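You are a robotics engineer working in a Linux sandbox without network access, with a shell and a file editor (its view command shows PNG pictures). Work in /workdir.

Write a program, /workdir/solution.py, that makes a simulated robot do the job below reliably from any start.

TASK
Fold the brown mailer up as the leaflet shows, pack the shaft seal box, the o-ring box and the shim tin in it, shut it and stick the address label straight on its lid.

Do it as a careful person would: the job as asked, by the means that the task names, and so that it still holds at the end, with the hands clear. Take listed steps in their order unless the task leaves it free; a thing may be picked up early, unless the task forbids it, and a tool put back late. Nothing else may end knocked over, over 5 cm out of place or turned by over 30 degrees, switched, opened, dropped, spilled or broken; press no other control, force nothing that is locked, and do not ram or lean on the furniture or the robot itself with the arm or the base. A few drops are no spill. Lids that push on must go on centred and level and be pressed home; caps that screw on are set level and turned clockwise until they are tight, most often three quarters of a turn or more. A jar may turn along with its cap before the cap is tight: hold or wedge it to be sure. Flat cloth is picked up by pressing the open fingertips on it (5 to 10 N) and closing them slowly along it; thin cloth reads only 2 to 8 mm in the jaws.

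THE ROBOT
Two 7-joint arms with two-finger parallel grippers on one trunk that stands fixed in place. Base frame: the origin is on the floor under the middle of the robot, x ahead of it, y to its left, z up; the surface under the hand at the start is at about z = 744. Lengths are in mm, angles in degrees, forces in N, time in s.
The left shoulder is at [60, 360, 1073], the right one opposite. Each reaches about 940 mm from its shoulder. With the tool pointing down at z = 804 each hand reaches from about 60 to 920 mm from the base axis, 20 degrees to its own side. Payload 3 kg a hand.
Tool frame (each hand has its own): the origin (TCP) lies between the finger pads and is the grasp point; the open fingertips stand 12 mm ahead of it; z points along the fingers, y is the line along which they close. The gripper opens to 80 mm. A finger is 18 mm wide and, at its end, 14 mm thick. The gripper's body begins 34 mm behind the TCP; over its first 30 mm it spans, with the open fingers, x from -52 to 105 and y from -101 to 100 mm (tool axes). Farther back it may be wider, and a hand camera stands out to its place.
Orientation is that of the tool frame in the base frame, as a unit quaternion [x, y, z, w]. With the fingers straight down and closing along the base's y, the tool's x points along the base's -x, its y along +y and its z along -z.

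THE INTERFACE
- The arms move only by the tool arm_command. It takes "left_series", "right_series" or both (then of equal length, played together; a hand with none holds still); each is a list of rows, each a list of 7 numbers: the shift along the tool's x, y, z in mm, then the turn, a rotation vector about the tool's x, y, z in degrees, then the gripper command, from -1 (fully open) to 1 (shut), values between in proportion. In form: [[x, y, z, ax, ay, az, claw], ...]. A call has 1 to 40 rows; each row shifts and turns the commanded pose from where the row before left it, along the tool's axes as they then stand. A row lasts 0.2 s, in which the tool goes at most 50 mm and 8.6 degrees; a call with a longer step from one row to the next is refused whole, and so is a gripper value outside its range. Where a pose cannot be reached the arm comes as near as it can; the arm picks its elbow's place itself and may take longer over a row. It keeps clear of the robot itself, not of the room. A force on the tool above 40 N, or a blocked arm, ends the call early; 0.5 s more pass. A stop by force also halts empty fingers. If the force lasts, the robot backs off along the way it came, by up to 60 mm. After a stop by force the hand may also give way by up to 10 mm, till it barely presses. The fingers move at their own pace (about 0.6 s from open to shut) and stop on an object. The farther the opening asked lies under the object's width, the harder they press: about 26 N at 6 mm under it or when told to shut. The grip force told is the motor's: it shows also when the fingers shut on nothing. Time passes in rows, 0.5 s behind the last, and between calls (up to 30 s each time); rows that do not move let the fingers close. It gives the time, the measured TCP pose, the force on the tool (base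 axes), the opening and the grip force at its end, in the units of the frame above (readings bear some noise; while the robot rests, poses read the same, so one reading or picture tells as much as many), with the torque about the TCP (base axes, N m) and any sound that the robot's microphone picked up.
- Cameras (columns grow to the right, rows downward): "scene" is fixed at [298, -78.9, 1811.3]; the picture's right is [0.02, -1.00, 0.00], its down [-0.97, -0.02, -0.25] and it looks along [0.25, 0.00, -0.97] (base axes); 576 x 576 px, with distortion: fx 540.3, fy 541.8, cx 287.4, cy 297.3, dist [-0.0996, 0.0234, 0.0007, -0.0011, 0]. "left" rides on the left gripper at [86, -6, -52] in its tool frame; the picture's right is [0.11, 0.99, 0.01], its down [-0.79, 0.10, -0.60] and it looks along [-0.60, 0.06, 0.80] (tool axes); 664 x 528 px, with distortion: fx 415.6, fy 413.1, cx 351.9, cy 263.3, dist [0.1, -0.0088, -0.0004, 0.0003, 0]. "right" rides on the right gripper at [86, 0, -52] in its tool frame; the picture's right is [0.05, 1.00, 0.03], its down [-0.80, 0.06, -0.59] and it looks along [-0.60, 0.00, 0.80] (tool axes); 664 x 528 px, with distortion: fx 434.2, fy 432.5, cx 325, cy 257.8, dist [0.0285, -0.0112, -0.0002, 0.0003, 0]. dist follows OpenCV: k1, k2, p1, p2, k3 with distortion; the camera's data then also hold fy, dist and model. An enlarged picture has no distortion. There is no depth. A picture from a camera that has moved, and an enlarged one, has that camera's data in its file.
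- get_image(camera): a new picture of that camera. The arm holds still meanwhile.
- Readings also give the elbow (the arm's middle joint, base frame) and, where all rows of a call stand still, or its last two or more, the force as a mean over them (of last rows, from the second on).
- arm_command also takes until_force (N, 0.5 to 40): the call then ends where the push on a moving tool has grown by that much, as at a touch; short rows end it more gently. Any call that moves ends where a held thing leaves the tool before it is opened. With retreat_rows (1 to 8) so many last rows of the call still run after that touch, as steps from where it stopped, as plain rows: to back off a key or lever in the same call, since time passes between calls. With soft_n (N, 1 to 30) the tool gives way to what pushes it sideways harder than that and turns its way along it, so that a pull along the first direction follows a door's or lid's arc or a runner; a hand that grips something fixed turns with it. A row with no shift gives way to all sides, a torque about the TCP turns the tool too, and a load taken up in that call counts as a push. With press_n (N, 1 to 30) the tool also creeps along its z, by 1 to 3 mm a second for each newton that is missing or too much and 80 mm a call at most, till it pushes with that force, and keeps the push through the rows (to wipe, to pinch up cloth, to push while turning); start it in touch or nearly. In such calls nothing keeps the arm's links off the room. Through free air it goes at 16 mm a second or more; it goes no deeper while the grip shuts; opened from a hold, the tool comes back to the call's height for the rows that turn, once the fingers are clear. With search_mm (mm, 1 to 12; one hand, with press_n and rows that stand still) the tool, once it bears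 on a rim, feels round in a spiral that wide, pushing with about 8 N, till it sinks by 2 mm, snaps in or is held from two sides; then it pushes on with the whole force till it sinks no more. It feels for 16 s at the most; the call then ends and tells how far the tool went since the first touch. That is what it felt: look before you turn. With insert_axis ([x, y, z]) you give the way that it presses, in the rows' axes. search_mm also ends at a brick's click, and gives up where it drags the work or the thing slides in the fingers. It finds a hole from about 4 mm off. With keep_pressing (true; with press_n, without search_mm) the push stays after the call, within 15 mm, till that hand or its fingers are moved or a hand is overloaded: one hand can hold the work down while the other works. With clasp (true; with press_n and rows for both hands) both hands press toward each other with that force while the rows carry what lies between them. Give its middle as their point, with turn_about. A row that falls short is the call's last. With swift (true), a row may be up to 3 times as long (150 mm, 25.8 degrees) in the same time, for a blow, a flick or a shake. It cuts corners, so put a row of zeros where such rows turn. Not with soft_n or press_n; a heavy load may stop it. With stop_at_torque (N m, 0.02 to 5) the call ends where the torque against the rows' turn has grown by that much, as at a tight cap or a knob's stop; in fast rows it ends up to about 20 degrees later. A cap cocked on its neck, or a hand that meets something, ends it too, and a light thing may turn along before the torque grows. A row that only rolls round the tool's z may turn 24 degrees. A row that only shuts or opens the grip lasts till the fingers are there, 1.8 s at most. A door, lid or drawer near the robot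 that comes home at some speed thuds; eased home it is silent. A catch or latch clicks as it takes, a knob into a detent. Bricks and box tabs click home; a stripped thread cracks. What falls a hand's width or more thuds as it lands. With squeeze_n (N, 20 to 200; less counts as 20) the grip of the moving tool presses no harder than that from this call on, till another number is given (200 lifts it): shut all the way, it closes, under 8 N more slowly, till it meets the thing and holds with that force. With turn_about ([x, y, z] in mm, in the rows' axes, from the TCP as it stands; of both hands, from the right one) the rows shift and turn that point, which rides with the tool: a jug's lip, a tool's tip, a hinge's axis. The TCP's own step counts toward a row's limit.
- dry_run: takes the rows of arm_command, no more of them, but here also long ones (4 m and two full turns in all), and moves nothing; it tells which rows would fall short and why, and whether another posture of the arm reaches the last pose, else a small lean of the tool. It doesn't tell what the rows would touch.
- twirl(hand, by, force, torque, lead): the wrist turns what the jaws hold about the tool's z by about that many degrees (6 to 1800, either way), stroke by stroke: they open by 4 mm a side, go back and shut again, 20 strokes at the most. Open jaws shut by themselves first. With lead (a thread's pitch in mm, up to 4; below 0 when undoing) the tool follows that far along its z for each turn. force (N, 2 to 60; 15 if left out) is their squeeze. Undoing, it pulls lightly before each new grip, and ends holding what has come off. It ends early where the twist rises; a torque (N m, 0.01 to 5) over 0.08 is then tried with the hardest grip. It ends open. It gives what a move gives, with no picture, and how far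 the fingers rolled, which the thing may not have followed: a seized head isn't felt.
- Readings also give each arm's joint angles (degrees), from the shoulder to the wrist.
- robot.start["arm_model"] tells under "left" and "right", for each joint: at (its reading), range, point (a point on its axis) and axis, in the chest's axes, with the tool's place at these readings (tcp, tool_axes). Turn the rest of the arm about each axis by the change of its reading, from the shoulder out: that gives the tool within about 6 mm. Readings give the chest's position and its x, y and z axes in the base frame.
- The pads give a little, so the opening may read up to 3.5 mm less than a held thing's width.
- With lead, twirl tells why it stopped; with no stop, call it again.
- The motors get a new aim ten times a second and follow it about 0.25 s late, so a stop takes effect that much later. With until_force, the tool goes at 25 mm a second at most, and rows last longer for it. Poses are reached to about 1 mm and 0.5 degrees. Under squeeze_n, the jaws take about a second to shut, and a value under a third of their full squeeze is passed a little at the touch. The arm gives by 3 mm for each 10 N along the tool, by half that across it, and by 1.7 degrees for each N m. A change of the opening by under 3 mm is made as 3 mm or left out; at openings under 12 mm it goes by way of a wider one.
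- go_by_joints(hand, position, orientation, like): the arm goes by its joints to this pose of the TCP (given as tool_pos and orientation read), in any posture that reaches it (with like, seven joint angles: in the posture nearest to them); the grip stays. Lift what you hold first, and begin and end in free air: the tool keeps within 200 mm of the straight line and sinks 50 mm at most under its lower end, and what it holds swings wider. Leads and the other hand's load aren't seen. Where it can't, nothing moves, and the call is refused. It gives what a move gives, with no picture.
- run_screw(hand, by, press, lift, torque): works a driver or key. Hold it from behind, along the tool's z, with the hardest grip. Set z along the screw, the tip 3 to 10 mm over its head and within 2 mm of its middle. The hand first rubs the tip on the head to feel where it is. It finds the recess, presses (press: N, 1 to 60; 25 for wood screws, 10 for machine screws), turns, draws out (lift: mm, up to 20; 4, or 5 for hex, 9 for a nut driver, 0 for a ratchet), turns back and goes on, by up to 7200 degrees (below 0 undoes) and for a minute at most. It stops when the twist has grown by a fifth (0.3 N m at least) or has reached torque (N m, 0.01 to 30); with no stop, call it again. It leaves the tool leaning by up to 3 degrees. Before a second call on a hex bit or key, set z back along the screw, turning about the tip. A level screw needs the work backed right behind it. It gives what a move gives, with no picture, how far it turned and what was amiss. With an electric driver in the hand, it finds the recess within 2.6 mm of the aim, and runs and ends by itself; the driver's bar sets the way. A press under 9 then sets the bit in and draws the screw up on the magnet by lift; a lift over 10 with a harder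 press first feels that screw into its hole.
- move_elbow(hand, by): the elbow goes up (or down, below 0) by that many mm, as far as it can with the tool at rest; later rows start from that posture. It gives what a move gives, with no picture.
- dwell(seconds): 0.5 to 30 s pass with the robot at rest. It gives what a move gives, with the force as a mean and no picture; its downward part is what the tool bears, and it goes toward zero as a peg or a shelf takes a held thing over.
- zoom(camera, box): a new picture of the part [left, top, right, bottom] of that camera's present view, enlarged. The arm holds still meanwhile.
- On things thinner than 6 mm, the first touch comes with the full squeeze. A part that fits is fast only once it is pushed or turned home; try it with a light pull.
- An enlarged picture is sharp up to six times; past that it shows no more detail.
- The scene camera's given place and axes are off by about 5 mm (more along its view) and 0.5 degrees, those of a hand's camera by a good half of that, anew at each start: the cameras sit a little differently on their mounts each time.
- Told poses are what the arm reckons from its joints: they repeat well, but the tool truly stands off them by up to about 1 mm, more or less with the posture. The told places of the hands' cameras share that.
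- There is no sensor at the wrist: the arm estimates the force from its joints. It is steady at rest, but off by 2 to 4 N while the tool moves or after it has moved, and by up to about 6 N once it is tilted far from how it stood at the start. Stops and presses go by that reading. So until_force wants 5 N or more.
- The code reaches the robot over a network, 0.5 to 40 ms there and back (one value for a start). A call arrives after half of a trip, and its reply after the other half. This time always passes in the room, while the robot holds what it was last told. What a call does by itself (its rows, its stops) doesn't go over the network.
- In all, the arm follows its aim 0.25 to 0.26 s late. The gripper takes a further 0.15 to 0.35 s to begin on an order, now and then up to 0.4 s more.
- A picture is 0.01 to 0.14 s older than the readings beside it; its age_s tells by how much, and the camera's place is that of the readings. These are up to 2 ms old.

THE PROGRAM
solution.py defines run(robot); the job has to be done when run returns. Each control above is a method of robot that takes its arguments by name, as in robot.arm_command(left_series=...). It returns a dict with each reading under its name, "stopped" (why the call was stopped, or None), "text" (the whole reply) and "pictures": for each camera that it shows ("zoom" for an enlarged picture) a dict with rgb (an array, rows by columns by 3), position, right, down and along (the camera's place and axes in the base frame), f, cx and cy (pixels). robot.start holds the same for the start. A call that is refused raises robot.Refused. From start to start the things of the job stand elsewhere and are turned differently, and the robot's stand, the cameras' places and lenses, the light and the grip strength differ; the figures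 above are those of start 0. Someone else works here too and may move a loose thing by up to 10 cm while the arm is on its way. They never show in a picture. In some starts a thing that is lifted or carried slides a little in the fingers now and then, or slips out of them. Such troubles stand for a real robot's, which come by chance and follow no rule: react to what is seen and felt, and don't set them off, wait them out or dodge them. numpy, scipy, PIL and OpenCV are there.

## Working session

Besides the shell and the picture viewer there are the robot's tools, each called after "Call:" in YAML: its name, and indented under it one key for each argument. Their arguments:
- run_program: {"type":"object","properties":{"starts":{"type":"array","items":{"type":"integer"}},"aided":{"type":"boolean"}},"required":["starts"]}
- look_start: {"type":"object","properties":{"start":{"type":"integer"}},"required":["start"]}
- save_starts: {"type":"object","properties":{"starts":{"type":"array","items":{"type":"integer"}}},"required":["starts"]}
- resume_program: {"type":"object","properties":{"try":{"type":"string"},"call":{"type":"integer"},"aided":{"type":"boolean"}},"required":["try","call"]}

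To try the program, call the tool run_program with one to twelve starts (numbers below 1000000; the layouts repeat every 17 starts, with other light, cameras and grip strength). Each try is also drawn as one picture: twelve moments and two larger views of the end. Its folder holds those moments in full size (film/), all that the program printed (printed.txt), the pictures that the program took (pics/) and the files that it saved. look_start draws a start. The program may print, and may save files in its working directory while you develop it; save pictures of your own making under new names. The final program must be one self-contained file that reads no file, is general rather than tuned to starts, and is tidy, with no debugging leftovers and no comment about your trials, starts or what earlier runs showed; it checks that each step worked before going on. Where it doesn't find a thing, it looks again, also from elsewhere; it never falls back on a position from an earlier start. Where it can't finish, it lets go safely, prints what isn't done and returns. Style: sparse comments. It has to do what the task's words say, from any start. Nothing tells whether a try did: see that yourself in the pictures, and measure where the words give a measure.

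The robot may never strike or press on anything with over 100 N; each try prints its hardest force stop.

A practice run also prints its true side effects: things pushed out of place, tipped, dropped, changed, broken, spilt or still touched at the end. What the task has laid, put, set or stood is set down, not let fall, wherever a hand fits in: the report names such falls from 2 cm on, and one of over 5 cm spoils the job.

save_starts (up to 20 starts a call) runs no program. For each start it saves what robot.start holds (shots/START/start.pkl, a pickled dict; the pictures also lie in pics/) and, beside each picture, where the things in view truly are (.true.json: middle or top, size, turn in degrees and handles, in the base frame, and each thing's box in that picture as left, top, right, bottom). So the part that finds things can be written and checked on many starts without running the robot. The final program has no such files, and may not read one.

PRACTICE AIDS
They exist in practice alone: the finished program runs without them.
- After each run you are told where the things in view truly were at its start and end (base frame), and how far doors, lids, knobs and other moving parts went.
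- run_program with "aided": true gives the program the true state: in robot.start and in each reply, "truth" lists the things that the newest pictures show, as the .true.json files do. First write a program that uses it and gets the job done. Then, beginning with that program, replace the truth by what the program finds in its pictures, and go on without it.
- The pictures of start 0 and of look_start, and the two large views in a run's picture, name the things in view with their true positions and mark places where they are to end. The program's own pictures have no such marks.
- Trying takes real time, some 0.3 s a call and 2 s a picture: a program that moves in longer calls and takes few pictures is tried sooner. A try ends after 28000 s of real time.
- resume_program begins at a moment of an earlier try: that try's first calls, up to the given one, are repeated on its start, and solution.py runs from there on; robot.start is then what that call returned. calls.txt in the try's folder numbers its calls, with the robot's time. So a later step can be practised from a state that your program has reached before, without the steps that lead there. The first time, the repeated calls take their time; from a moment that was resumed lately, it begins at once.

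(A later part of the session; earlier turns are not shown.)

View /workdir/tmp/ends_106.png

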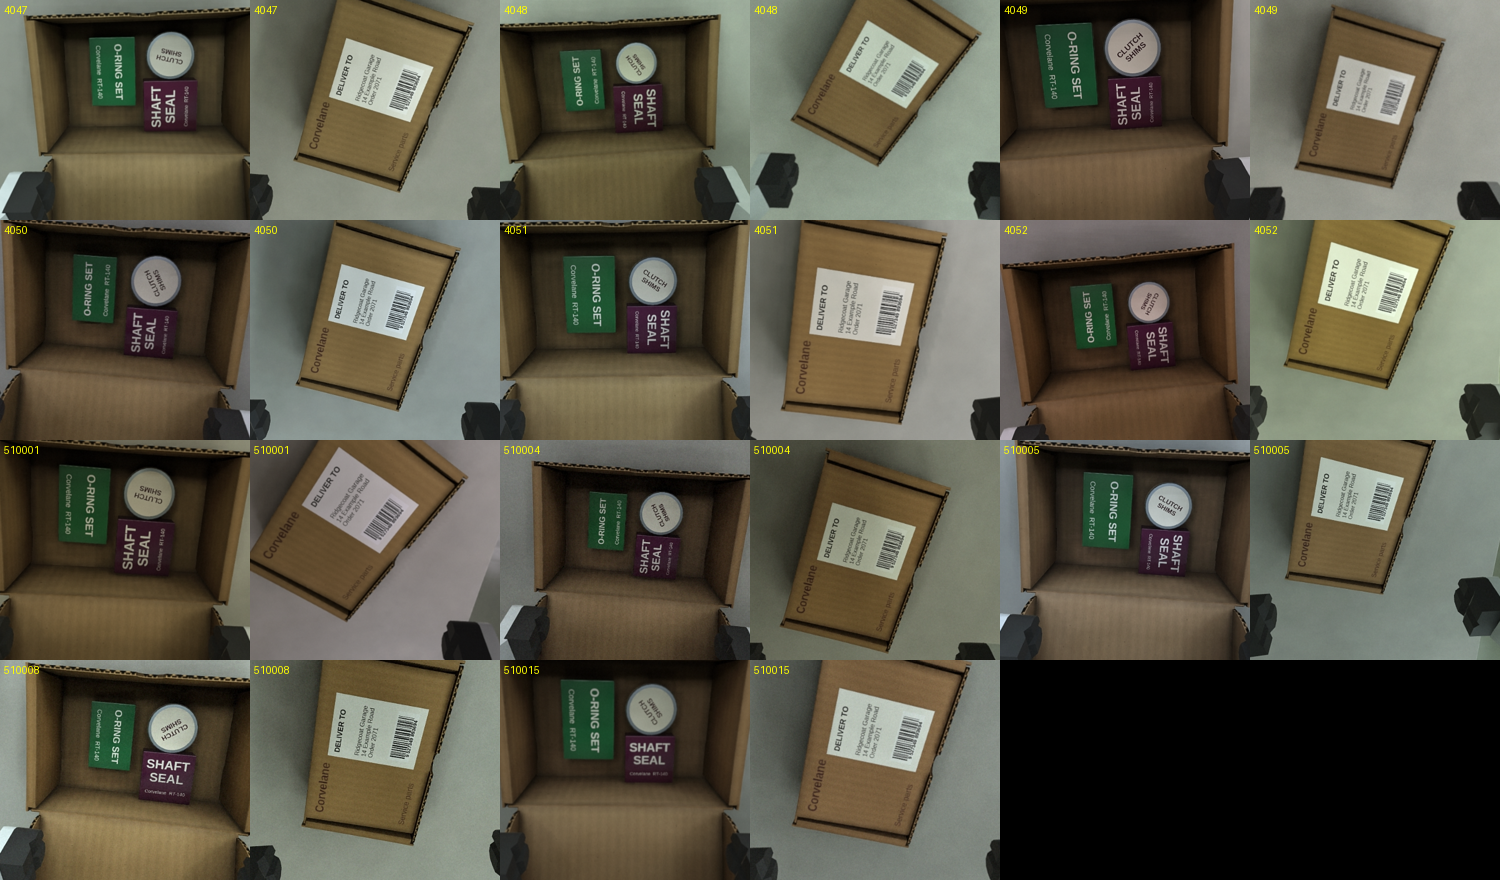

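Call:
run_program:
  starts: [510003,510001,829991,829992,829993,829994,829995,829996,829997,829998,829999,830000]

```text
start 510003: the program ran to its end; ended at 1225 s after 826 calls; force stops 1, the hardest at 40 N; side effects: none; picture: runs/112_start510003/film.png
truly, at the start (base frame, mm): brown mailer middle [557.0, -10.0, 749.0], turned 43.0 degrees; shaft seal box middle [350.0, 300.0, 757.0], turned 125.0 degrees; brown mailer inside top [555.0, -7.0, 751.0], turned 43.0 degrees; o-ring box middle [479.0, 342.0, 757.0], turned 1.0 degrees; shim tin middle [562.0, 287.0, 757.0], turned 91.0 degrees; address label middle [513.0, -346.0, 823.0], turned -117.0 degrees; brown mailer right lid wing middle [513.0, 194.0, 749.0], turned to 0.0 degrees (shut 90.0, open 0.0); mailer leaflet middle [840.0, -211.0, 881.0], turned -95.0 degrees; brown mailer front wall middle [619.0, -76.0, 749.0], turned to 0.0 degrees (shut 90.0, open 0.0); brown mailer tuck flap middle [378.0, 184.0, 749.0], turned to -0.0 degrees (shut 90.0, open 0.0); brown mailer right back ear middle [582.0, 134.0, 749.0], turned to 0.0 degrees (shut 90.0, open 0.0); brown mailer left front ear middle [533.0, -154.0, 749.0], turned to -0.0 degrees (shut 90.0, open 0.0); brown mailer lid middle [436.0, 122.0, 749.0], turned to -0.0 degrees (shut 90.0, open 0.0); label feeder middle [549.0, -364.0, 785.0], turned -117.0 degrees; brown mailer right front ear middle [703.0, 3.0, 749.0], turned to -0.0 degrees (shut 90.0, open 0.0); brown mailer left outer wall middle [466.0, -95.0, 749.0], turned to -0.0 degrees (shut 90.0, open 0.0)
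truly, at the end (base frame, mm): brown mailer middle [500.0, -50.0, 749.0], turned -105.0 degrees; address label middle [494.0, -70.0, 812.0], turned -105.0 degrees; label feeder middle [549.0, -365.0, 785.0], turned -116.0 degrees; brown mailer left wall top middle [523.0, 37.0, 813.0], turned to 80.7 degrees (shut 90.0, open 0.0); brown mailer right wall top middle [476.0, -137.0, 813.0], turned to 80.4 degrees (shut 90.0, open 0.0); brown mailer left outer wall middle [524.0, 40.0, 781.0], turned to 89.6 degrees (shut 90.0, open 0.0); brown mailer left lid wing middle [522.0, 29.0, 787.0], turned to 89.3 degrees (shut 90.0, open 0.0); brown mailer left inner wall middle [522.0, 33.0, 783.0], turned to 98.6 degrees (shut 90.0, open 0.0); brown mailer right outer wall middle [475.0, -140.0, 781.0], turned to 89.6 degrees (shut 90.0, open 0.0); brown mailer right lid wing middle [479.0, -130.0, 787.0], turned to 90.1 degrees (shut 90.0, open 0.0); brown mailer right inner wall middle [477.0, -134.0, 783.0], turned to 98.8 degrees (shut 90.0, open 0.0); brown mailer lid middle [500.0, -50.0, 810.0], turned to 91.3 degrees (shut 90.0, open 0.0); brown mailer front wall middle [442.0, -35.0, 781.0], turned to 89.4 degrees (shut 90.0, open 0.0); brown mailer tuck flap middle [445.0, -35.0, 780.0], turned to 88.3 degrees (shut 90.0, open 0.0); brown mailer back wall middle [556.0, -66.0, 781.0], turned to 91.0 degrees (shut 90.0, open 0.0); mailer leaflet middle [840.0, -211.0, 881.0], turned -95.0 degrees
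truly, parts that move: brown mailer right lid wing turns from 90 (shut) to 0 (open) degrees: 0 at the start, 0 to 153.4 on the way, 90.1 at the end; brown mailer front wall turns from 90 (shut) to 0 (open) degrees: 0 at the start, 0 to 127.3 on the way, 89.4 at the end; brown mailer tuck flap turns from 90 (shut) to 0 (open) degrees: -0 at the start, -5.1 to 133.6 on the way, 88.3 at the end; brown mailer right back ear turns from 90 (shut) to 0 (open) degrees: 0 at the start, -32.1 to 151.9 on the way, 89.5 at the end; brown mailer left front ear turns from 90 (shut) to 0 (open) degrees: -0 at the start, -0 to 153.4 on the way, 89.5 at the end; brown mailer lid turns from 90 (shut) to 0 (open) degrees: -0 at the start, -116.4 to 91.4 on the way, 91.3 at the end; brown mailer right front ear turns from 90 (shut) to 0 (open) degrees: -0 at the start, -0 to 153 on the way, 89.5 at the end; brown mailer left outer wall turns from 90 (shut) to 0 (open) degrees: -0 at the start, -0.2 to 90.4 on the way, 89.6 at the end
Trying to raise the front wall: the shim tin slipped out
Trying to raise the front wall: the shaft seal box is not gripped

start 510001: the program ran to its end; ended at 1086 s after 721 calls; force stops 0; side effects: none; picture: runs/112_start510001/film.png
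truly, at the start (base frame, mm): brown mailer middle [491.0, 109.0, 738.0], turned -174.0 degrees; shaft seal box middle [460.0, 314.0, 746.0], turned 170.0 degrees; brown mailer inside top [492.0, 105.0, 740.0], turned -174.0 degrees; o-ring box middle [638.0, 330.0, 746.0], turned -61.0 degrees; shim tin middle [386.0, 312.0, 746.0], turned -145.0 degrees; address label middle [342.0, -312.0, 812.0], turned -103.0 degrees; brown mailer left lid wing middle [615.0, -59.0, 738.0], turned to 0.0 degrees (shut 90.0, open 0.0); mailer leaflet middle [875.0, -53.0, 870.0], turned -98.0 degrees; brown mailer left back ear middle [616.0, 33.0, 738.0], turned to 0.0 degrees (shut 90.0, open 0.0); brown mailer lid middle [511.0, -70.0, 738.0], turned to -0.0 degrees (shut 90.0, open 0.0); brown mailer back wall middle [501.0, 19.0, 738.0], turned to -0.0 degrees (shut 90.0, open 0.0); brown mailer left wall top middle [650.0, 126.0, 738.0], turned to 0.0 degrees (shut 90.0, open 0.0); brown mailer left outer wall middle [615.0, 122.0, 738.0], turned to -0.0 degrees (shut 90.0, open 0.0); brown mailer tuck flap middle [520.0, -154.0, 738.0], turned to -0.0 degrees (shut 90.0, open 0.0); brown mailer left inner wall middle [684.0, 130.0, 738.0], turned to 0.0 degrees (shut 90.0, open 0.0); brown mailer front wall middle [481.0, 198.0, 738.0], turned to 0.0 degrees (shut 90.0, open 0.0)
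truly, at the end (base frame, mm): brown mailer middle [558.0, -19.0, 738.0], turned -120.0 degrees; address label middle [549.0, -38.0, 801.0], turned -120.0 degrees; label feeder middle [382.0, -321.0, 774.0], turned -103.0 degrees; brown mailer left wall top middle [604.0, 59.0, 802.0], turned to 82.9 degrees (shut 90.0, open 0.0); brown mailer left front ear middle [575.0, 75.0, 769.0], turned to 89.5 degrees (shut 90.0, open 0.0); brown mailer right wall top middle [513.0, -97.0, 802.0], turned to 80.1 degrees (shut 90.0, open 0.0); brown mailer left lid wing middle [600.0, 52.0, 776.0], turned to 89.1 degrees (shut 90.0, open 0.0); brown mailer left outer wall middle [605.0, 62.0, 770.0], turned to 89.6 degrees (shut 90.0, open 0.0); brown mailer left inner wall middle [602.0, 56.0, 771.0], turned to 96.4 degrees (shut 90.0, open 0.0); brown mailer right outer wall middle [511.0, -100.0, 770.0], turned to 89.6 degrees (shut 90.0, open 0.0); brown mailer right lid wing middle [518.0, -90.0, 776.0], turned to 90.9 degrees (shut 90.0, open 0.0); brown mailer right inner wall middle [515.0, -94.0, 772.0], turned to 99.1 degrees (shut 90.0, open 0.0); brown mailer lid middle [559.0, -19.0, 799.0], turned to 91.2 degrees (shut 90.0, open 0.0); brown mailer front wall middle [507.0, 11.0, 770.0], turned to 89.3 degrees (shut 90.0, open 0.0); brown mailer tuck flap middle [510.0, 9.0, 769.0], turned to 88.4 degrees (shut 90.0, open 0.0); brown mailer back wall middle [609.0, -49.0, 770.0], turned to 91.1 degrees (shut 90.0, open 0.0)
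truly, parts that move: brown mailer left lid wing turns from 90 (shut) to 0 (open) degrees: 0 at the start, -0.6 to 152.8 on the way, 89.1 at the end; brown mailer left back ear turns from 90 (shut) to 0 (open) degrees: 0 at the start, -35.8 to 152.5 on the way, 89.5 at the end; brown mailer lid turns from 90 (shut) to 0 (open) degrees: -0 at the start, -115.1 to 91.2 on the way, 91.2 at the end; brown mailer back wall turns from 90 (shut) to 0 (open) degrees: -0 at the start, -0 to 150.1 on the way, 91.1 at the end; brown mailer left wall top turns from 90 (shut) to 0 (open) degrees: 0 at the start, 0 to 99 on the way, 82.9 at the end; brown mailer left outer wall turns from 90 (shut) to 0 (open) degrees: -0 at the start, -0 to 90.4 on the way, 89.6 at the end; brown mailer tuck flap turns from 90 (shut) to 0 (open) degrees: -0 at the start, -0.4 to 133.4 on the way, 88.4 at the end; brown mailer left inner wall turns from 90 (shut) to 0 (open) degrees: 0 at the start, 0 to 108.8 on the way, 96.4 at the end
Trying to raise the front wall: the shaft seal box slipped out

start 829991: the program ran to its end; ended at 933 s after 628 calls; force stops 1, the hardest at 40 N; side effects: none; picture: runs/112_start829991/film.png
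truly, at the start (base frame, mm): brown mailer middle [491.0, -153.0, 746.0], turned -80.0 degrees; shaft seal box middle [556.0, 132.0, 754.0], turned -136.0 degrees; brown mailer inside top [495.0, -152.0, 747.0], turned -80.0 degrees; o-ring box middle [678.0, 228.0, 753.0], turned -42.0 degrees; shim tin middle [584.0, 208.0, 752.0], turned -35.0 degrees; address label middle [621.0, -365.0, 819.0], turned -129.0 degrees; brown mailer right outer wall middle [513.0, -276.0, 746.0], turned to -0.0 degrees (shut 90.0, open 0.0); brown mailer right back ear middle [599.0, -251.0, 746.0], turned to 0.0 degrees (shut 90.0, open 0.0); brown mailer right wall top middle [519.0, -310.0, 746.0], turned to 0.0 degrees (shut 90.0, open 0.0); brown mailer back wall middle [580.0, -136.0, 746.0], turned to -0.0 degrees (shut 90.0, open 0.0); brown mailer right inner wall middle [525.0, -344.0, 746.0], turned to 0.0 degrees (shut 90.0, open 0.0); label feeder middle [653.0, -391.0, 782.0], turned -129.0 degrees; brown mailer right front ear middle [424.0, -283.0, 746.0], turned to -0.0 degrees (shut 90.0, open 0.0); brown mailer right lid wing middle [687.0, -224.0, 746.0], turned to 0.0 degrees (shut 90.0, open 0.0); brown mailer front wall middle [402.0, -169.0, 746.0], turned to 0.0 degrees (shut 90.0, open 0.0); brown mailer lid middle [667.0, -121.0, 746.0], turned to -0.0 degrees (shut 90.0, open 0.0)
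truly, at the end (base frame, mm): brown mailer middle [521.0, 40.0, 746.0], turned -106.0 degrees; address label middle [516.0, 22.0, 808.0], turned -106.0 degrees; brown mailer left wall top middle [546.0, 127.0, 809.0], turned to 81.2 degrees (shut 90.0, open 0.0); brown mailer right wall top middle [496.0, -46.0, 809.0], turned to 80.5 degrees (shut 90.0, open 0.0); brown mailer left front ear middle [514.0, 136.0, 776.0], turned to 89.5 degrees (shut 90.0, open 0.0); brown mailer left outer wall middle [547.0, 130.0, 777.0], turned to 89.6 degrees (shut 90.0, open 0.0); brown mailer left lid wing middle [545.0, 119.0, 783.0], turned to 89.1 degrees (shut 90.0, open 0.0); brown mailer left inner wall middle [545.0, 123.0, 779.0], turned to 98.1 degrees (shut 90.0, open 0.0); label feeder middle [653.0, -390.0, 782.0], turned -129.0 degrees; brown mailer right outer wall middle [496.0, -49.0, 777.0], turned to 89.6 degrees (shut 90.0, open 0.0); brown mailer right lid wing middle [499.0, -39.0, 783.0], turned to 90.2 degrees (shut 90.0, open 0.0); brown mailer right inner wall middle [497.0, -43.0, 779.0], turned to 98.7 degrees (shut 90.0, open 0.0); brown mailer lid middle [522.0, 40.0, 806.0], turned to 91.2 degrees (shut 90.0, open 0.0); brown mailer front wall middle [464.0, 57.0, 777.0], turned to 89.3 degrees (shut 90.0, open 0.0); brown mailer tuck flap middle [467.0, 56.0, 776.0], turned to 88.3 degrees (shut 90.0, open 0.0); brown mailer back wall middle [577.0, 24.0, 777.0], turned to 91.1 degrees (shut 90.0, open 0.0)
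truly, parts that move: brown mailer right outer wall turns from 90 (shut) to 0 (open) degrees: -0 at the start, -1.6 to 90.4 on the way, 89.6 at the end; brown mailer right back ear turns from 90 (shut) to 0 (open) degrees: 0 at the start, -33.9 to 152.2 on the way, 89.5 at the end; brown mailer right wall top turns from 90 (shut) to 0 (open) degrees: 0 at the start, -0.1 to 98.7 on the way, 80.5 at the end; brown mailer back wall turns from 90 (shut) to 0 (open) degrees: -0 at the start, -0 to 149.7 on the way, 91.1 at the end; brown mailer right inner wall turns from 90 (shut) to 0 (open) degrees: 0 at the start, -0.1 to 109.6 on the way, 98.7 at the end; brown mailer right front ear turns from 90 (shut) to 0 (open) degrees: -0 at the start, -0 to 151.5 on the way, 89.5 at the end; brown mailer right lid wing turns from 90 (shut) to 0 (open) degrees: 0 at the start, 0 to 153.8 on the way, 90.2 at the end; brown mailer front wall turns from 90 (shut) to 0 (open) degrees: 0 at the start, 0 to 127.9 on the way, 89.3 at the end

start 829992: the program ran to its end; ended at 1028 s after 673 calls; force stops 0; side effects: none; picture: runs/112_start829992/film.png
truly, at the start (base frame, mm): brown mailer middle [491.0, 109.0, 738.0], turned -174.0 degrees; shaft seal box middle [460.0, 314.0, 746.0], turned 170.0 degrees; brown mailer inside top [492.0, 105.0, 740.0], turned -174.0 degrees; o-ring box middle [638.0, 330.0, 746.0], turned -61.0 degrees; shim tin middle [386.0, 312.0, 746.0], turned -145.0 degrees; address label middle [342.0, -312.0, 812.0], turned -103.0 degrees; brown mailer left lid wing middle [615.0, -59.0, 738.0], turned to 0.0 degrees (shut 90.0, open 0.0); brown mailer left back ear middle [616.0, 33.0, 738.0], turned to 0.0 degrees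 (shut 90.0, open 0.0); brown mailer lid middle [511.0, -70.0, 738.0], turned to -0.0 degrees (shut 90.0, open 0.0); brown mailer back wall middle [501.0, 19.0, 738.0], turned to -0.0 degrees (shut 90.0, open 0.0); brown mailer left outer wall middle [615.0, 122.0, 738.0], turned to -0.0 degrees (shut 90.0, open 0.0); brown mailer left wall top middle [650.0, 126.0, 738.0], turned to 0.0 degrees (shut 90.0, open 0.0); mailer leaflet middle [875.0, -53.0, 870.0], turned -98.0 degrees; brown mailer left inner wall middle [684.0, 130.0, 738.0], turned to 0.0 degrees (shut 90.0, open 0.0); brown mailer tuck flap middle [520.0, -154.0, 738.0], turned to -0.0 degrees (shut 90.0, open 0.0); brown mailer left front ear middle [597.0, 210.0, 738.0], turned to -0.0 degrees (shut 90.0, open 0.0)
truly, at the end (base frame, mm): brown mailer middle [524.0, -50.0, 738.0], turned -107.0 degrees; address label middle [519.0, -66.0, 801.0], turned -107.0 degrees; label feeder middle [382.0, -321.0, 774.0], turned -103.0 degrees; brown mailer left wall top middle [550.0, 37.0, 802.0], turned to 86.8 degrees (shut 90.0, open 0.0); brown mailer right wall top middle [498.0, -136.0, 802.0], turned to 80.7 degrees (shut 90.0, open 0.0); brown mailer left outer wall middle [551.0, 40.0, 770.0], turned to 89.6 degrees (shut 90.0, open 0.0); brown mailer left lid wing middle [548.0, 29.0, 776.0], turned to 89.1 degrees (shut 90.0, open 0.0); brown mailer left inner wall middle [549.0, 33.0, 771.0], turned to 92.6 degrees (shut 90.0, open 0.0); brown mailer right outer wall middle [497.0, -139.0, 770.0], turned to 89.6 degrees (shut 90.0, open 0.0); brown mailer right lid wing middle [501.0, -128.0, 776.0], turned to 92.2 degrees (shut 90.0, open 0.0); brown mailer right inner wall middle [499.0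, -132.0, 772.0], turned to 98.6 degrees (shut 90.0, open 0.0); brown mailer lid middle [524.0, -50.0, 799.0], turned to 91.1 degrees (shut 90.0, open 0.0); brown mailer front wall middle [467.0, -33.0, 770.0], turned to 89.2 degrees (shut 90.0, open 0.0); brown mailer tuck flap middle [470.0, -33.0, 769.0], turned to 88.5 degrees (shut 90.0, open 0.0); brown mailer back wall middle [580.0, -67.0, 770.0], turned to 91.2 degrees (shut 90.0, open 0.0)
truly, parts that move: brown mailer left lid wing turns from 90 (shut) to 0 (open) degrees: 0 at the start, -0.5 to 155.1 on the way, 89.1 at the end; brown mailer left back ear turns from 90 (shut) to 0 (open) degrees: 0 at the start, -39.9 to 151.5 on the way, 89.5 at the end; brown mailer lid turns from 90 (shut) to 0 (open) degrees: -0 at the start, -116.9 to 91.5 on the way, 91.1 at the end; brown mailer back wall turns from 90 (shut) to 0 (open) degrees: -0 at the start, -0 to 151.2 on the way, 91.2 at the end; brown mailer left outer wall turns from 90 (shut) to 0 (open) degrees: -0 at the start, -0 to 90.4 on the way, 89.6 at the end; brown mailer left wall top turns from 90 (shut) to 0 (open) degrees: 0 at the start, 0 to 98.4 on the way, 86.8 at the end; brown mailer left inner wall turns from 90 (shut) to 0 (open) degrees: 0 at the start, 0 to 109.7 on the way, 92.6 at the end; brown mailer tuck flap turns from 90 (shut) to 0 (open) degrees: -0 at the start, -0.8 to 133.2 on the way, 88.5 at the end

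start 829993: the program ran to its end; ended at 985 s after 643 calls; force stops 0; side effects: none; picture: runs/112_start829993/film.png
truly, at the start (base frame, mm): brown mailer middle [507.0, 47.0, 738.0], turned -101.0 degrees; shaft seal box middle [405.0, 345.0, 746.0], turned -42.0 degrees; brown mailer inside top [511.0, 46.0, 739.0], turned -101.0 degrees; o-ring box middle [531.0, 398.0, 745.0], turned -133.0 degrees; shim tin middle [661.0, 312.0, 745.0], turned 175.0 degrees; address label middle [680.0, -230.0, 811.0], turned -50.0 degrees; brown mailer left inner wall middle [544.0, 237.0, 738.0], turned to 0.0 degrees (shut 90.0, open 0.0); brown mailer left wall top middle [537.0, 203.0, 738.0], turned to 0.0 degrees (shut 90.0, open 0.0); brown mailer left front ear middle [442.0, 178.0, 738.0], turned to -0.0 degrees (shut 90.0, open 0.0); brown mailer left outer wall middle [531.0, 169.0, 738.0], turned to -0.0 degrees (shut 90.0, open 0.0); brown mailer right back ear middle [572.0, -85.0, 738.0], turned to 0.0 degrees (shut 90.0, open 0.0); brown mailer right wall top middle [476.0, -110.0, 738.0], turned to 0.0 degrees (shut 90.0, open 0.0); brown mailer right outer wall middle [483.0, -76.0, 738.0], turned to -0.0 degrees (shut 90.0, open 0.0); brown mailer right inner wall middle [469.0, -144.0, 738.0], turned to 0.0 degrees (shut 90.0, open 0.0); label feeder middle [711.0, -204.0, 774.0], turned -50.0 degrees; brown mailer right lid wing middle [663.0, -92.0, 738.0], turned to 0.0 degrees (shut 90.0, open 0.0)
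truly, at the end (base frame, mm): brown mailer middle [523.0, 130.0, 738.0], turned -121.0 degrees; address label middle [512.0, 115.0, 800.0], turned -120.0 degrees; brown mailer left wall top middle [570.0, 208.0, 802.0], turned to 80.6 degrees (shut 90.0, open 0.0); brown mailer left front ear middle [542.0, 225.0, 768.0], turned to 89.5 degrees (shut 90.0, open 0.0); brown mailer right wall top middle [477.0, 53.0, 802.0], turned to 78.6 degrees (shut 90.0, open 0.0); brown mailer left outer wall middle [572.0, 210.0, 770.0], turned to 89.6 degrees (shut 90.0, open 0.0); brown mailer left lid wing middle [566.0, 200.0, 775.0], turned to 90.5 degrees (shut 90.0, open 0.0); brown mailer left inner wall middle [568.0, 204.0, 771.0], turned to 98.6 degrees (shut 90.0, open 0.0); label feeder middle [711.0, -204.0, 774.0], turned -50.0 degrees; brown mailer right outer wall middle [475.0, 50.0, 770.0], turned to 89.7 degrees (shut 90.0, open 0.0); brown mailer right lid wing middle [482.0, 60.0, 775.0], turned to 89.6 degrees (shut 90.0, open 0.0); brown mailer right inner wall middle [479.0, 56.0, 771.0], turned to 100.6 degrees (shut 90.0, open 0.0); brown mailer lid middle [524.0, 130.0, 799.0], turned to 91.3 degrees (shut 90.0, open 0.0); brown mailer front wall middle [473.0, 161.0, 769.0], turned to 89.4 degrees (shut 90.0, open 0.0); brown mailer tuck flap middle [475.0, 159.0, 768.0], turned to 88.3 degrees (shut 90.0, open 0.0); brown mailer back wall middle [574.0, 100.0, 770.0], turned to 91.0 degrees (shut 90.0, open 0.0)
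truly, parts that move: brown mailer left inner wall turns from 90 (shut) to 0 (open) degrees: 0 at the start, -0.1 to 110.1 on the way, 98.6 at the end; brown mailer left wall top turns from 90 (shut) to 0 (open) degrees: 0 at the start, -0.2 to 99.5 on the way, 80.6 at the end; brown mailer left front ear turns from 90 (shut) to 0 (open) degrees: -0 at the start, -0 to 153.4 on the way, 89.5 at the end; brown mailer left outer wall turns from 90 (shut) to 0 (open) degrees: -0 at the start, -0 to 90.4 on the way, 89.6 at the end; brown mailer right back ear turns from 90 (shut) to 0 (open) degrees: 0 at the start, -30.9 to 150.5 on the way, 89.5 at the end; brown mailer right wall top turns from 90 (shut) to 0 (open) degrees: 0 at the start, 0 to 90.3 on the way, 78.6 at the end; brown mailer right outer wall turns from 90 (shut) to 0 (open) degrees: -0 at the start, -0 to 90.4 on the way, 89.7 at the end; brown mailer right inner wall turns from 90 (shut) to 0 (open) degrees: 0 at the start, 0 to 109.4 on the way, 100.6 at the end

start 829994: the program ran to its end; ended at 1125 s after 748 calls; force stops 3, the hardest at 42 N; side effects: none; picture: runs/112_start829994/film.png
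truly, at the start (base frame, mm): brown mailer middle [557.0, -10.0, 749.0], turned 43.0 degrees; shaft seal box middle [350.0, 300.0, 757.0], turned 124.0 degrees; brown mailer inside top [555.0, -7.0, 751.0], turned 43.0 degrees; o-ring box middle [480.0, 341.0, 757.0], turned 1.0 degrees; shim tin middle [562.0, 287.0, 757.0], turned 91.0 degrees; address label middle [513.0, -346.0, 823.0], turned -117.0 degrees; brown mailer right lid wing middle [513.0, 194.0, 749.0], turned to 0.0 degrees (shut 90.0, open 0.0); brown mailer left front ear middle [533.0, -155.0, 749.0], turned to -0.0 degrees (shut 90.0, open 0.0); brown mailer front wall middle [619.0, -77.0, 749.0], turned to 0.0 degrees (shut 90.0, open 0.0); brown mailer tuck flap middle [378.0, 184.0, 749.0], turned to -0.0 degrees (shut 90.0, open 0.0); brown mailer left outer wall middle [466.0, -95.0, 749.0], turned to -0.0 degrees (shut 90.0, open 0.0); brown mailer lid middle [436.0, 122.0, 749.0], turned to -0.0 degrees (shut 90.0, open 0.0); brown mailer left wall top middle [440.0, -119.0, 749.0], turned to 0.0 degrees (shut 90.0, open 0.0); brown mailer right back ear middle [582.0, 134.0, 749.0], turned to 0.0 degrees (shut 90.0, open 0.0); mailer leaflet middle [840.0, -211.0, 881.0], turned -95.0 degrees; brown mailer left inner wall middle [415.0, -142.0, 749.0], turned to 0.0 degrees (shut 90.0, open 0.0)
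truly, at the end (base frame, mm): brown mailer middle [496.0, -51.0, 749.0], turned -106.0 degrees; address label middle [490.0, -70.0, 812.0], turned -106.0 degrees; label feeder middle [549.0, -364.0, 785.0], turned -117.0 degrees; brown mailer left wall top middle [521.0, 36.0, 813.0], turned to 84.5 degrees (shut 90.0, open 0.0); brown mailer right wall top middle [472.0, -138.0, 813.0], turned to 80.8 degrees (shut 90.0, open 0.0); brown mailer left front ear middle [489.0, 45.0, 780.0], turned to 89.5 degrees (shut 90.0, open 0.0); brown mailer left outer wall middle [522.0, 39.0, 781.0], turned to 89.6 degrees (shut 90.0, open 0.0); brown mailer left lid wing middle [519.0, 28.0, 787.0], turned to 89.1 degrees (shut 90.0, open 0.0); brown mailer left inner wall middle [520.0, 32.0, 782.0], turned to 94.8 degrees (shut 90.0, open 0.0); brown mailer right outer wall middle [471.0, -141.0, 781.0], turned to 89.6 degrees (shut 90.0, open 0.0); brown mailer right lid wing middle [475.0, -130.0, 787.0], turned to 90.2 degrees (shut 90.0, open 0.0); brown mailer right inner wall middle [473.0, -134.0, 782.0], turned to 98.5 degrees (shut 90.0, open 0.0); brown mailer right front ear middle [440.0, -129.0, 780.0], turned to 89.5 degrees (shut 90.0, open 0.0); brown mailer lid middle [497.0, -51.0, 810.0], turned to 91.1 degrees (shut 90.0, open 0.0); brown mailer front wall middle [439.0, -35.0, 781.0], turned to 89.2 degrees (shut 90.0, open 0.0); brown mailer tuck flap middle [442.0, -36.0, 780.0], turned to 88.5 degrees (shut 90.0, open 0.0)
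truly, parts that move: brown mailer right lid wing turns from 90 (shut) to 0 (open) degrees: 0 at the start, 0 to 153.8 on the way, 90.2 at the end; brown mailer left front ear turns from 90 (shut) to 0 (open) degrees: -0 at the start, -0 to 153.6 on the way, 89.5 at the end; brown mailer front wall turns from 90 (shut) to 0 (open) degrees: 0 at the start, 0 to 127.6 on the way, 89.2 at the end; brown mailer tuck flap turns from 90 (shut) to 0 (open) degrees: -0 at the start, -0.3 to 133.3 on the way, 88.5 at the end; brown mailer left outer wall turns from 90 (shut) to 0 (open) degrees: -0 at the start, -0.3 to 90.4 on the way, 89.6 at the end; brown mailer lid turns from 90 (shut) to 0 (open) degrees: -0 at the start, -116 to 91.5 on the way, 91.1 at the end; brown mailer left wall top turns from 90 (shut) to 0 (open) degrees: 0 at the start, -0.2 to 98.8 on the way, 84.5 at the end; brown mailer right back ear turns from 90 (shut) to 0 (open) degrees: 0 at the start, -33.8 to 154 on the way, 89.5 at the end

start 829995: the program ran to its end; ended at 980 s after 641 calls; force stops 1, the hardest at 40 N; side effects: none; picture: runs/112_start829995/film.png
truly, at the start (base frame, mm): brown mailer middle [380.0, -17.0, 735.0], turned -104.0 degrees; shaft seal box middle [433.0, 347.0, 743.0], turned 133.0 degrees; brown mailer inside top [384.0, -18.0, 737.0], turned -104.0 degrees; o-ring box middle [620.0, 299.0, 742.0], turned 139.0 degrees; shim tin middle [624.0, 193.0, 743.0], turned 170.0 degrees; address label middle [526.0, -319.0, 809.0], turned -120.0 degrees; mailer leaflet middle [840.0, -123.0, 866.0], turned -86.0 degrees; brown mailer tuck flap middle [637.0, -81.0, 735.0], turned to -0.0 degrees (shut 90.0, open 0.0); brown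 mailer lid middle [554.0, -60.0, 735.0], turned to -0.0 degrees (shut 90.0, open 0.0); brown mailer right lid wing middle [529.0, -163.0, 735.0], turned to 0.0 degrees (shut 90.0, open 0.0); brown mailer left lid wing middle [580.0, 42.0, 735.0], turned to 0.0 degrees (shut 90.0, open 0.0); label feeder middle [562.0, -340.0, 771.0], turned -120.0 degrees; brown mailer back wall middle [468.0, -39.0, 735.0], turned to -0.0 degrees (shut 90.0, open 0.0); brown mailer right back ear middle [438.0, -151.0, 735.0], turned to 0.0 degrees (shut 90.0, open 0.0); brown mailer left back ear middle [494.0, 74.0, 735.0], turned to 0.0 degrees (shut 90.0, open 0.0); brown mailer right outer wall middle [350.0, -138.0, 735.0], turned to -0.0 degrees (shut 90.0, open 0.0)
truly, at the end (base frame, mm): brown mailer middle [502.0, -53.0, 735.0], turned -106.0 degrees; address label middle [495.0, -72.0, 798.0], turned -106.0 degrees; label feeder middle [562.0, -340.0, 771.0], turned -120.0 degrees; brown mailer left wall top middle [527.0, 34.0, 799.0], turned to 81.2 degrees (shut 90.0, open 0.0); brown mailer right wall top middle [476.0, -139.0, 799.0], turned to 83.4 degrees (shut 90.0, open 0.0); brown mailer left outer wall middle [528.0, 37.0, 767.0], turned to 89.6 degrees (shut 90.0, open 0.0); brown mailer left lid wing middle [526.0, 26.0, 773.0], turned to 89.1 degrees (shut 90.0, open 0.0); brown mailer left inner wall middle [526.0, 30.0, 768.0], turned to 98.0 degrees (shut 90.0, open 0.0); brown mailer right outer wall middle [475.0, -142.0, 767.0], turned to 89.6 degrees (shut 90.0, open 0.0); brown mailer right lid wing middle [479.0, -132.0, 773.0], turned to 89.1 degrees (shut 90.0, open 0.0); brown mailer right inner wall middle [477.0, -136.0, 768.0], turned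 to 95.9 degrees (shut 90.0, open 0.0); brown mailer lid middle [502.0, -53.0, 796.0], turned to 91.2 degrees (shut 90.0, open 0.0); brown mailer front wall middle [445.0, -36.0, 766.0], turned to 89.3 degrees (shut 90.0, open 0.0); brown mailer tuck flap middle [448.0, -37.0, 766.0], turned to 88.4 degrees (shut 90.0, open 0.0); brown mailer back wall middle [558.0, -69.0, 767.0], turned to 91.1 degrees (shut 90.0, open 0.0)
truly, parts that move: brown mailer tuck flap turns from 90 (shut) to 0 (open) degrees: -0 at the start, -0.3 to 134.1 on the way, 88.4 at the end; brown mailer lid turns from 90 (shut) to 0 (open) degrees: -0 at the start, -118 to 91.5 on the way, 91.2 at the end; brown mailer right lid wing turns from 90 (shut) to 0 (open) degrees: 0 at the start, 0 to 148.6 on the way, 89.1 at the end; brown mailer left lid wing turns from 90 (shut) to 0 (open) degrees: 0 at the start, 0 to 151.8 on the way, 89.1 at the end; brown mailer back wall turns from 90 (shut) to 0 (open) degrees: -0 at the start, -0 to 149.2 on the way, 91.1 at the end; brown mailer right back ear turns from 90 (shut) to 0 (open) degrees: 0 at the start, -32.2 to 149.8 on the way, 89.5 at the end; brown mailer left back ear turns from 90 (shut) to 0 (open) degrees: 0 at the start, -14.6 to 153.9 on the way, 89.5 at the end; brown mailer right outer wall turns from 90 (shut) to 0 (open) degrees: -0 at the start, -0 to 90.4 on the way, 89.6 at the end

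start 829996: the program ran to its end; ended at 992 s after 652 calls; force stops 1, the hardest at 40 N; side effects: none; picture: runs/112_start829996/film.png
truly, at the start (base frame, mm): brown mailer middle [452.0, -5.0, 744.0], turned -112.0 degrees; shaft seal box middle [406.0, 226.0, 751.0], turned -11.0 degrees; brown mailer inside top [456.0, -6.0, 745.0], turned -112.0 degrees; o-ring box middle [679.0, 152.0, 751.0], turned -105.0 degrees; shim tin middle [357.0, 166.0, 751.0], turned 19.0 degrees; address label middle [581.0, -270.0, 817.0], turned -96.0 degrees; label feeder middle [621.0, -275.0, 780.0], turned -96.0 degrees; brown mailer right lid wing middle [579.0, -170.0, 744.0], turned to 0.0 degrees (shut 90.0, open 0.0); brown mailer right back ear middle [491.0, -146.0, 744.0], turned to 0.0 degrees (shut 90.0, open 0.0); brown mailer lid middle [618.0, -73.0, 744.0], turned to -0.0 degrees (shut 90.0, open 0.0); brown mailer back wall middle [536.0, -39.0, 744.0], turned to -0.0 degrees (shut 90.0, open 0.0); brown mailer left inner wall middle [526.0, 175.0, 744.0], turned to 0.0 degrees (shut 90.0, open 0.0); brown mailer tuck flap middle [697.0, -105.0, 744.0], turned to -0.0 degrees (shut 90.0, open 0.0); brown mailer right outer wall middle [405.0, -120.0, 744.0], turned to -0.0 degrees (shut 90.0, open 0.0); brown mailer right wall top middle [392.0, -153.0, 744.0], turned to 0.0 degrees (shut 90.0, open 0.0); brown mailer right inner wall middle [379.0, -184.0, 744.0], turned to 0.0 degrees (shut 90.0, open 0.0)
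truly, at the end (base frame, mm): brown mailer middle [522.0, 11.0, 744.0], turned -106.0 degrees; address label middle [515.0, -8.0, 806.0], turned -106.0 degrees; label feeder middle [622.0, -275.0, 780.0], turned -96.0 degrees; brown mailer left wall top middle [546.0, 98.0, 807.0], turned to 80.5 degrees (shut 90.0, open 0.0); brown mailer right wall top middle [497.0, -76.0, 807.0], turned to 80.0 degrees (shut 90.0, open 0.0); brown mailer left front ear middle [515.0, 107.0, 774.0], turned to 89.5 degrees (shut 90.0, open 0.0); brown mailer left outer wall middle [547.0, 101.0, 776.0], turned to 89.6 degrees (shut 90.0, open 0.0); brown mailer left lid wing middle [545.0, 90.0, 781.0], turned to 89.5 degrees (shut 90.0, open 0.0); brown mailer left inner wall middle [545.0, 94.0, 777.0], turned to 98.7 degrees (shut 90.0, open 0.0); brown mailer right outer wall middle [496.0, -79.0, 776.0], turned to 89.6 degrees (shut 90.0, open 0.0); brown mailer right lid wing middle [500.0, -68.0, 781.0], turned to 90.4 degrees (shut 90.0, open 0.0); brown mailer right inner wall middle [498.0, -72.0, 777.0], turned to 99.3 degrees (shut 90.0, open 0.0); brown mailer lid middle [522.0, 11.0, 804.0], turned to 91.2 degrees (shut 90.0, open 0.0); brown mailer front wall middle [465.0, 27.0, 775.0], turned to 89.3 degrees (shut 90.0, open 0.0); brown mailer tuck flap middle [468.0, 27.0, 774.0], turned to 88.4 degrees (shut 90.0, open 0.0); brown mailer back wall middle [578.0, -5.0, 775.0], turned to 91.1 degrees (shut 90.0, open 0.0)
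truly, parts that move: brown mailer right lid wing turns from 90 (shut) to 0 (open) degrees: 0 at the start, 0 to 154.2 on the way, 90.4 at the end; brown mailer right back ear turns from 90 (shut) to 0 (open) degrees: 0 at the start, -29 to 150.6 on the way, 89.5 at the end; brown mailer lid turns from 90 (shut) to 0 (open) degrees: -0 at the start, -114.8 to 91.5 on the way, 91.2 at the end; brown mailer back wall turns from 90 (shut) to 0 (open) degrees: -0 at the start, -0.1 to 148.5 on the way, 91.1 at the end; brown mailer left inner wall turns from 90 (shut) to 0 (open) degrees: 0 at the start, 0 to 110.1 on the way, 98.7 at the end; brown mailer tuck flap turns from 90 (shut) to 0 (open) degrees: -0 at the start, -0.2 to 133.1 on the way, 88.4 at the end; brown mailer right outer wall turns from 90 (shut) to 0 (open) degrees: -0 at the start, -0 to 90.4 on the way, 89.6 at the end; brown mailer right wall top turns from 90 (shut) to 0 (open) degrees: 0 at the start, 0 to 97.4 on the way, 80 at the end

start 829997: the program ran to its end; ended at 973 s after 642 calls; force stops 1, the hardest at 40 N; side effects: none; picture: runs/112_start829997/film.png
truly, at the start (base frame, mm): brown mailer middle [525.0, -54.0, 751.0], turned -77.0 degrees; shaft seal box middle [713.0, 213.0, 759.0], turned -62.0 degrees; brown mailer inside top [529.0, -53.0, 753.0], turned -77.0 degrees; o-ring box middle [592.0, 296.0, 758.0], turned 131.0 degrees; shim tin middle [374.0, 262.0, 758.0], turned -72.0 degrees; address label middle [678.0, -276.0, 825.0], turned -94.0 degrees; brown mailer right front ear middle [465.0, -187.0, 751.0], turned to -0.0 degrees (shut 90.0, open 0.0); brown mailer right outer wall middle [554.0, -175.0, 751.0], turned to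 -0.0 degrees (shut 90.0, open 0.0); brown mailer right wall top middle [562.0, -209.0, 751.0], turned to 0.0 degrees (shut 90.0, open 0.0); brown mailer right inner wall middle [570.0, -243.0, 751.0], turned to 0.0 degrees (shut 90.0, open 0.0); brown mailer front wall middle [437.0, -74.0, 751.0], turned to 0.0 degrees (shut 90.0, open 0.0); brown mailer right back ear middle [639.0, -146.0, 751.0], turned to 0.0 degrees (shut 90.0, open 0.0); brown mailer left inner wall middle [481.0, 135.0, 751.0], turned to 0.0 degrees (shut 90.0, open 0.0); brown mailer back wall middle [614.0, -33.0, 751.0], turned to -0.0 degrees (shut 90.0, open 0.0); label feeder middle [718.0, -278.0, 787.0], turned -94.0 degrees; brown mailer left wall top middle [489.0, 102.0, 751.0], turned to 0.0 degrees (shut 90.0, open 0.0)
truly, at the end (base frame, mm): brown mailer middle [526.0, 39.0, 751.0], turned -106.0 degrees; address label middle [521.0, 21.0, 814.0], turned -106.0 degrees; brown mailer left wall top middle [551.0, 126.0, 815.0], turned to 81.2 degrees (shut 90.0, open 0.0); brown mailer right wall top middle [501.0, -47.0, 815.0], turned to 80.4 degrees (shut 90.0, open 0.0); brown mailer left front ear middle [520.0, 135.0, 782.0], turned to 89.5 degrees (shut 90.0, open 0.0); brown mailer left outer wall middle [552.0, 129.0, 783.0], turned to 89.6 degrees (shut 90.0, open 0.0); brown mailer left lid wing middle [550.0, 118.0, 788.0], turned to 89.3 degrees (shut 90.0, open 0.0); brown mailer left inner wall middle [550.0, 122.0, 784.0], turned to 98.1 degrees (shut 90.0, open 0.0); label feeder middle [718.0, -278.0, 787.0], turned -94.0 degrees; brown mailer right outer wall middle [500.0, -51.0, 783.0], turned to 89.6 degrees (shut 90.0, open 0.0); brown mailer right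 lid wing middle [504.0, -40.0, 788.0], turned to 89.3 degrees (shut 90.0, open 0.0); brown mailer right inner wall middle [502.0, -44.0, 784.0], turned to 98.8 degrees (shut 90.0, open 0.0); brown mailer right front ear middle [470.0, -38.0, 782.0], turned to 89.5 degrees (shut 90.0, open 0.0); brown mailer lid middle [527.0, 39.0, 812.0], turned to 91.3 degrees (shut 90.0, open 0.0); brown mailer front wall middle [469.0, 56.0, 782.0], turned to 89.4 degrees (shut 90.0, open 0.0); brown mailer tuck flap middle [472.0, 55.0, 781.0], turned to 88.3 degrees (shut 90.0, open 0.0)
truly, parts that move: brown mailer right front ear turns from 90 (shut) to 0 (open) degrees: -0 at the start, -0 to 150.9 on the way, 89.5 at the end; brown mailer right outer wall turns from 90 (shut) to 0 (open) degrees: -0 at the start, -0.1 to 90.4 on the way, 89.6 at the end; brown mailer right wall top turns from 90 (shut) to 0 (open) degrees: 0 at the start, 0 to 98.3 on the way, 80.4 at the end; brown mailer right inner wall turns from 90 (shut) to 0 (open) degrees: 0 at the start, 0 to 109.4 on the way, 98.8 at the end; brown mailer front wall turns from 90 (shut) to 0 (open) degrees: 0 at the start, 0 to 127.9 on the way, 89.4 at the end; brown mailer right back ear turns from 90 (shut) to 0 (open) degrees: 0 at the start, -37.2 to 151.1 on the way, 89.5 at the end; brown mailer left inner wall turns from 90 (shut) to 0 (open) degrees: 0 at the start, 0 to 109.3 on the way, 98.1 at the end; brown mailer back wall turns from 90 (shut) to 0 (open) degrees: -0 at the start, -0.1 to 150.5 on the way, 91 at the end

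start 829998: the program ran to its end; ended at 923 s after 618 calls; force stops 0; side effects: none; picture: runs/112_start829998/film.png
truly, at the start (base frame, mm): brown mailer middle [514.0, 74.0, 741.0], turned -38.0 degrees; shaft seal box middle [426.0, 507.0, 748.0], turned 66.0 degrees; brown mailer inside top [516.0, 77.0, 743.0], turned -38.0 degrees; o-ring box middle [595.0, 405.0, 749.0], turned 22.0 degrees; shim tin middle [422.0, 332.0, 749.0], turned -151.0 degrees; address label middle [715.0, -159.0, 815.0], turned -78.0 degrees; brown mailer right wall top middle [640.0, -25.0, 741.0], turned to 0.0 degrees (shut 90.0, open 0.0); brown mailer right inner wall middle [667.0, -46.0, 741.0], turned to 0.0 degrees (shut 90.0, open 0.0); brown mailer right outer wall middle [612.0, -3.0, 741.0], turned to -0.0 degrees (shut 90.0, open 0.0); brown mailer right front ear middle [550.0, -68.0, 741.0], turned to -0.0 degrees (shut 90.0, open 0.0); label feeder middle [754.0, -151.0, 777.0], turned -78.0 degrees; brown mailer left lid wing middle [542.0, 281.0, 741.0], turned to 0.0 degrees (shut 90.0, open 0.0); brown mailer right back ear middle [660.0, 73.0, 741.0], turned to 0.0 degrees (shut 90.0, open 0.0); brown mailer front wall middle [458.0, 3.0, 741.0], turned to 0.0 degrees (shut 90.0, open 0.0); brown mailer tuck flap middle [677.0, 282.0, 741.0], turned to -0.0 degrees (shut 90.0, open 0.0); brown mailer back wall middle [570.0, 145.0, 741.0], turned to -0.0 degrees (shut 90.0, open 0.0)
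truly, at the end (base frame, mm): brown mailer middle [496.0, 128.0, 741.0], turned -121.0 degrees; address label middle [486.0, 112.0, 804.0], turned -121.0 degrees; brown mailer left wall top middle [543.0, 206.0, 805.0], turned to 81.5 degrees (shut 90.0, open 0.0); brown mailer left front ear middle [514.0, 223.0, 772.0], turned to 89.5 degrees (shut 90.0, open 0.0); brown mailer right wall top middle [450.0, 51.0, 805.0], turned to 80.3 degrees (shut 90.0, open 0.0); brown mailer left lid wing middle [539.0, 199.0, 779.0], turned to 89.2 degrees (shut 90.0, open 0.0); brown mailer left outer wall middle [545.0, 208.0, 773.0], turned to 89.6 degrees (shut 90.0, open 0.0); brown mailer left inner wall middle [541.0, 202.0, 774.0], turned to 97.8 degrees (shut 90.0, open 0.0); brown mailer right outer wall middle [448.0, 48.0, 773.0], turned to 89.6 degrees (shut 90.0, open 0.0); brown mailer right lid wing middle [454.0, 57.0, 779.0], turned to 89.1 degrees (shut 90.0, open 0.0); brown mailer right inner wall middle [452.0, 54.0, 775.0], turned to 99.0 degrees (shut 90.0, open 0.0); brown mailer lid middle [497.0, 128.0, 802.0], turned to 91.2 degrees (shut 90.0, open 0.0); brown mailer front wall middle [445.0, 159.0, 773.0], turned to 89.3 degrees (shut 90.0, open 0.0); brown mailer tuck flap middle [448.0, 157.0, 772.0], turned to 88.4 degrees (shut 90.0, open 0.0); label feeder middle [754.0, -151.0, 777.0], turned -78.0 degrees; brown mailer back wall middle [546.0, 98.0, 773.0], turned to 91.1 degrees (shut 90.0, open 0.0)
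truly, parts that move: brown mailer right wall top turns from 90 (shut) to 0 (open) degrees: 0 at the start, 0 to 97.4 on the way, 80.3 at the end; brown mailer right inner wall turns from 90 (shut) to 0 (open) degrees: 0 at the start, 0 to 109.6 on the way, 99 at the end; brown mailer right outer wall turns from 90 (shut) to 0 (open) degrees: -0 at the start, -0 to 90.4 on the way, 89.6 at the end; brown mailer right front ear turns from 90 (shut) to 0 (open) degrees: -0 at the start, -0 to 151.7 on the way, 89.5 at the end; brown mailer left lid wing turns from 90 (shut) to 0 (open) degrees: 0 at the start, 0 to 153.4 on the way, 89.2 at the end; brown mailer right back ear turns from 90 (shut) to 0 (open) degrees: 0 at the start, -28.8 to 151 on the way, 89.5 at the end; brown mailer front wall turns from 90 (shut) to 0 (open) degrees: 0 at the start, 0 to 127.7 on the way, 89.3 at the end; brown mailer tuck flap turns from 90 (shut) to 0 (open) degrees: -0 at the start, -0.3 to 133.1 on the way, 88.4 at the end

start 829999: the program ran to its end; ended at 1038 s after 682 calls; force stops 2, the hardest at 40 N; side effects: none; picture: runs/112_start829999/film.png
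truly, at the start (base frame, mm): brown mailer middle [427.0, 191.0, 745.0], turned -91.0 degrees; shaft seal box middle [556.0, 434.0, 752.0], turned 62.0 degrees; brown mailer inside top [431.0, 191.0, 746.0], turned -91.0 degrees; o-ring box middle [361.0, 470.0, 751.0], turned 55.0 degrees; shim tin middle [445.0, 505.0, 752.0], turned -96.0 degrees; address label middle [456.0, -200.0, 818.0], turned -78.0 degrees; brown mailer right lid wing middle [606.0, 83.0, 745.0], turned to 0.0 degrees (shut 90.0, open 0.0); brown mailer right back ear middle [515.0, 74.0, 745.0], turned to 0.0 degrees (shut 90.0, open 0.0); brown mailer left inner wall middle [428.0, 385.0, 745.0], turned to 0.0 degrees (shut 90.0, open 0.0); brown mailer left wall top middle [428.0, 350.0, 745.0], turned to 0.0 degrees (shut 90.0, open 0.0); label feeder middle [496.0, -191.0, 781.0], turned -78.0 degrees; brown mailer lid middle [606.0, 189.0, 745.0], turned to -0.0 degrees (shut 90.0, open 0.0); brown mailer tuck flap middle [691.0, 188.0, 745.0], turned to -0.0 degrees (shut 90.0, open 0.0); brown mailer right inner wall middle [425.0, -4.0, 745.0], turned to 0.0 degrees (shut 90.0, open 0.0); brown mailer right wall top middle [425.0, 31.0, 745.0], turned to 0.0 degrees (shut 90.0, open 0.0); brown mailer right outer wall middle [425.0, 66.0, 745.0], turned to -0.0 degrees (shut 90.0, open 0.0)
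truly, at the end (base frame, mm): brown mailer middle [529.0, 39.0, 745.0], turned -106.0 degrees; address label middle [522.0, 20.0, 807.0], turned -106.0 degrees; label feeder middle [496.0, -191.0, 781.0], turned -78.0 degrees; brown mailer left wall top middle [554.0, 126.0, 808.0], turned to 80.9 degrees (shut 90.0, open 0.0); brown mailer right wall top middle [504.0, -47.0, 808.0], turned to 81.5 degrees (shut 90.0, open 0.0); brown mailer left outer wall middle [555.0, 129.0, 776.0], turned to 89.6 degrees (shut 90.0, open 0.0); brown mailer left lid wing middle [553.0, 118.0, 782.0], turned to 89.1 degrees (shut 90.0, open 0.0); brown mailer left inner wall middle [553.0, 122.0, 778.0], turned to 98.3 degrees (shut 90.0, open 0.0); brown mailer right outer wall middle [503.0, -51.0, 776.0], turned to 89.6 degrees (shut 90.0, open 0.0); brown mailer right lid wing middle [506.0, -40.0, 782.0], turned to 89.1 degrees (shut 90.0, open 0.0); brown mailer right inner wall middle [505.0, -44.0, 778.0], turned to 97.8 degrees (shut 90.0, open 0.0); brown mailer lid middle [529.0, 39.0, 805.0], turned to 91.2 degrees (shut 90.0, open 0.0); brown mailer front wall middle [472.0, 56.0, 776.0], turned to 89.3 degrees (shut 90.0, open 0.0); brown mailer tuck flap middle [475.0, 55.0, 775.0], turned to 88.3 degrees (shut 90.0, open 0.0); brown mailer back wall middle [585.0, 23.0, 776.0], turned to 91.1 degrees (shut 90.0, open 0.0); mailer leaflet middle [873.0, 226.0, 876.0], turned -84.0 degrees
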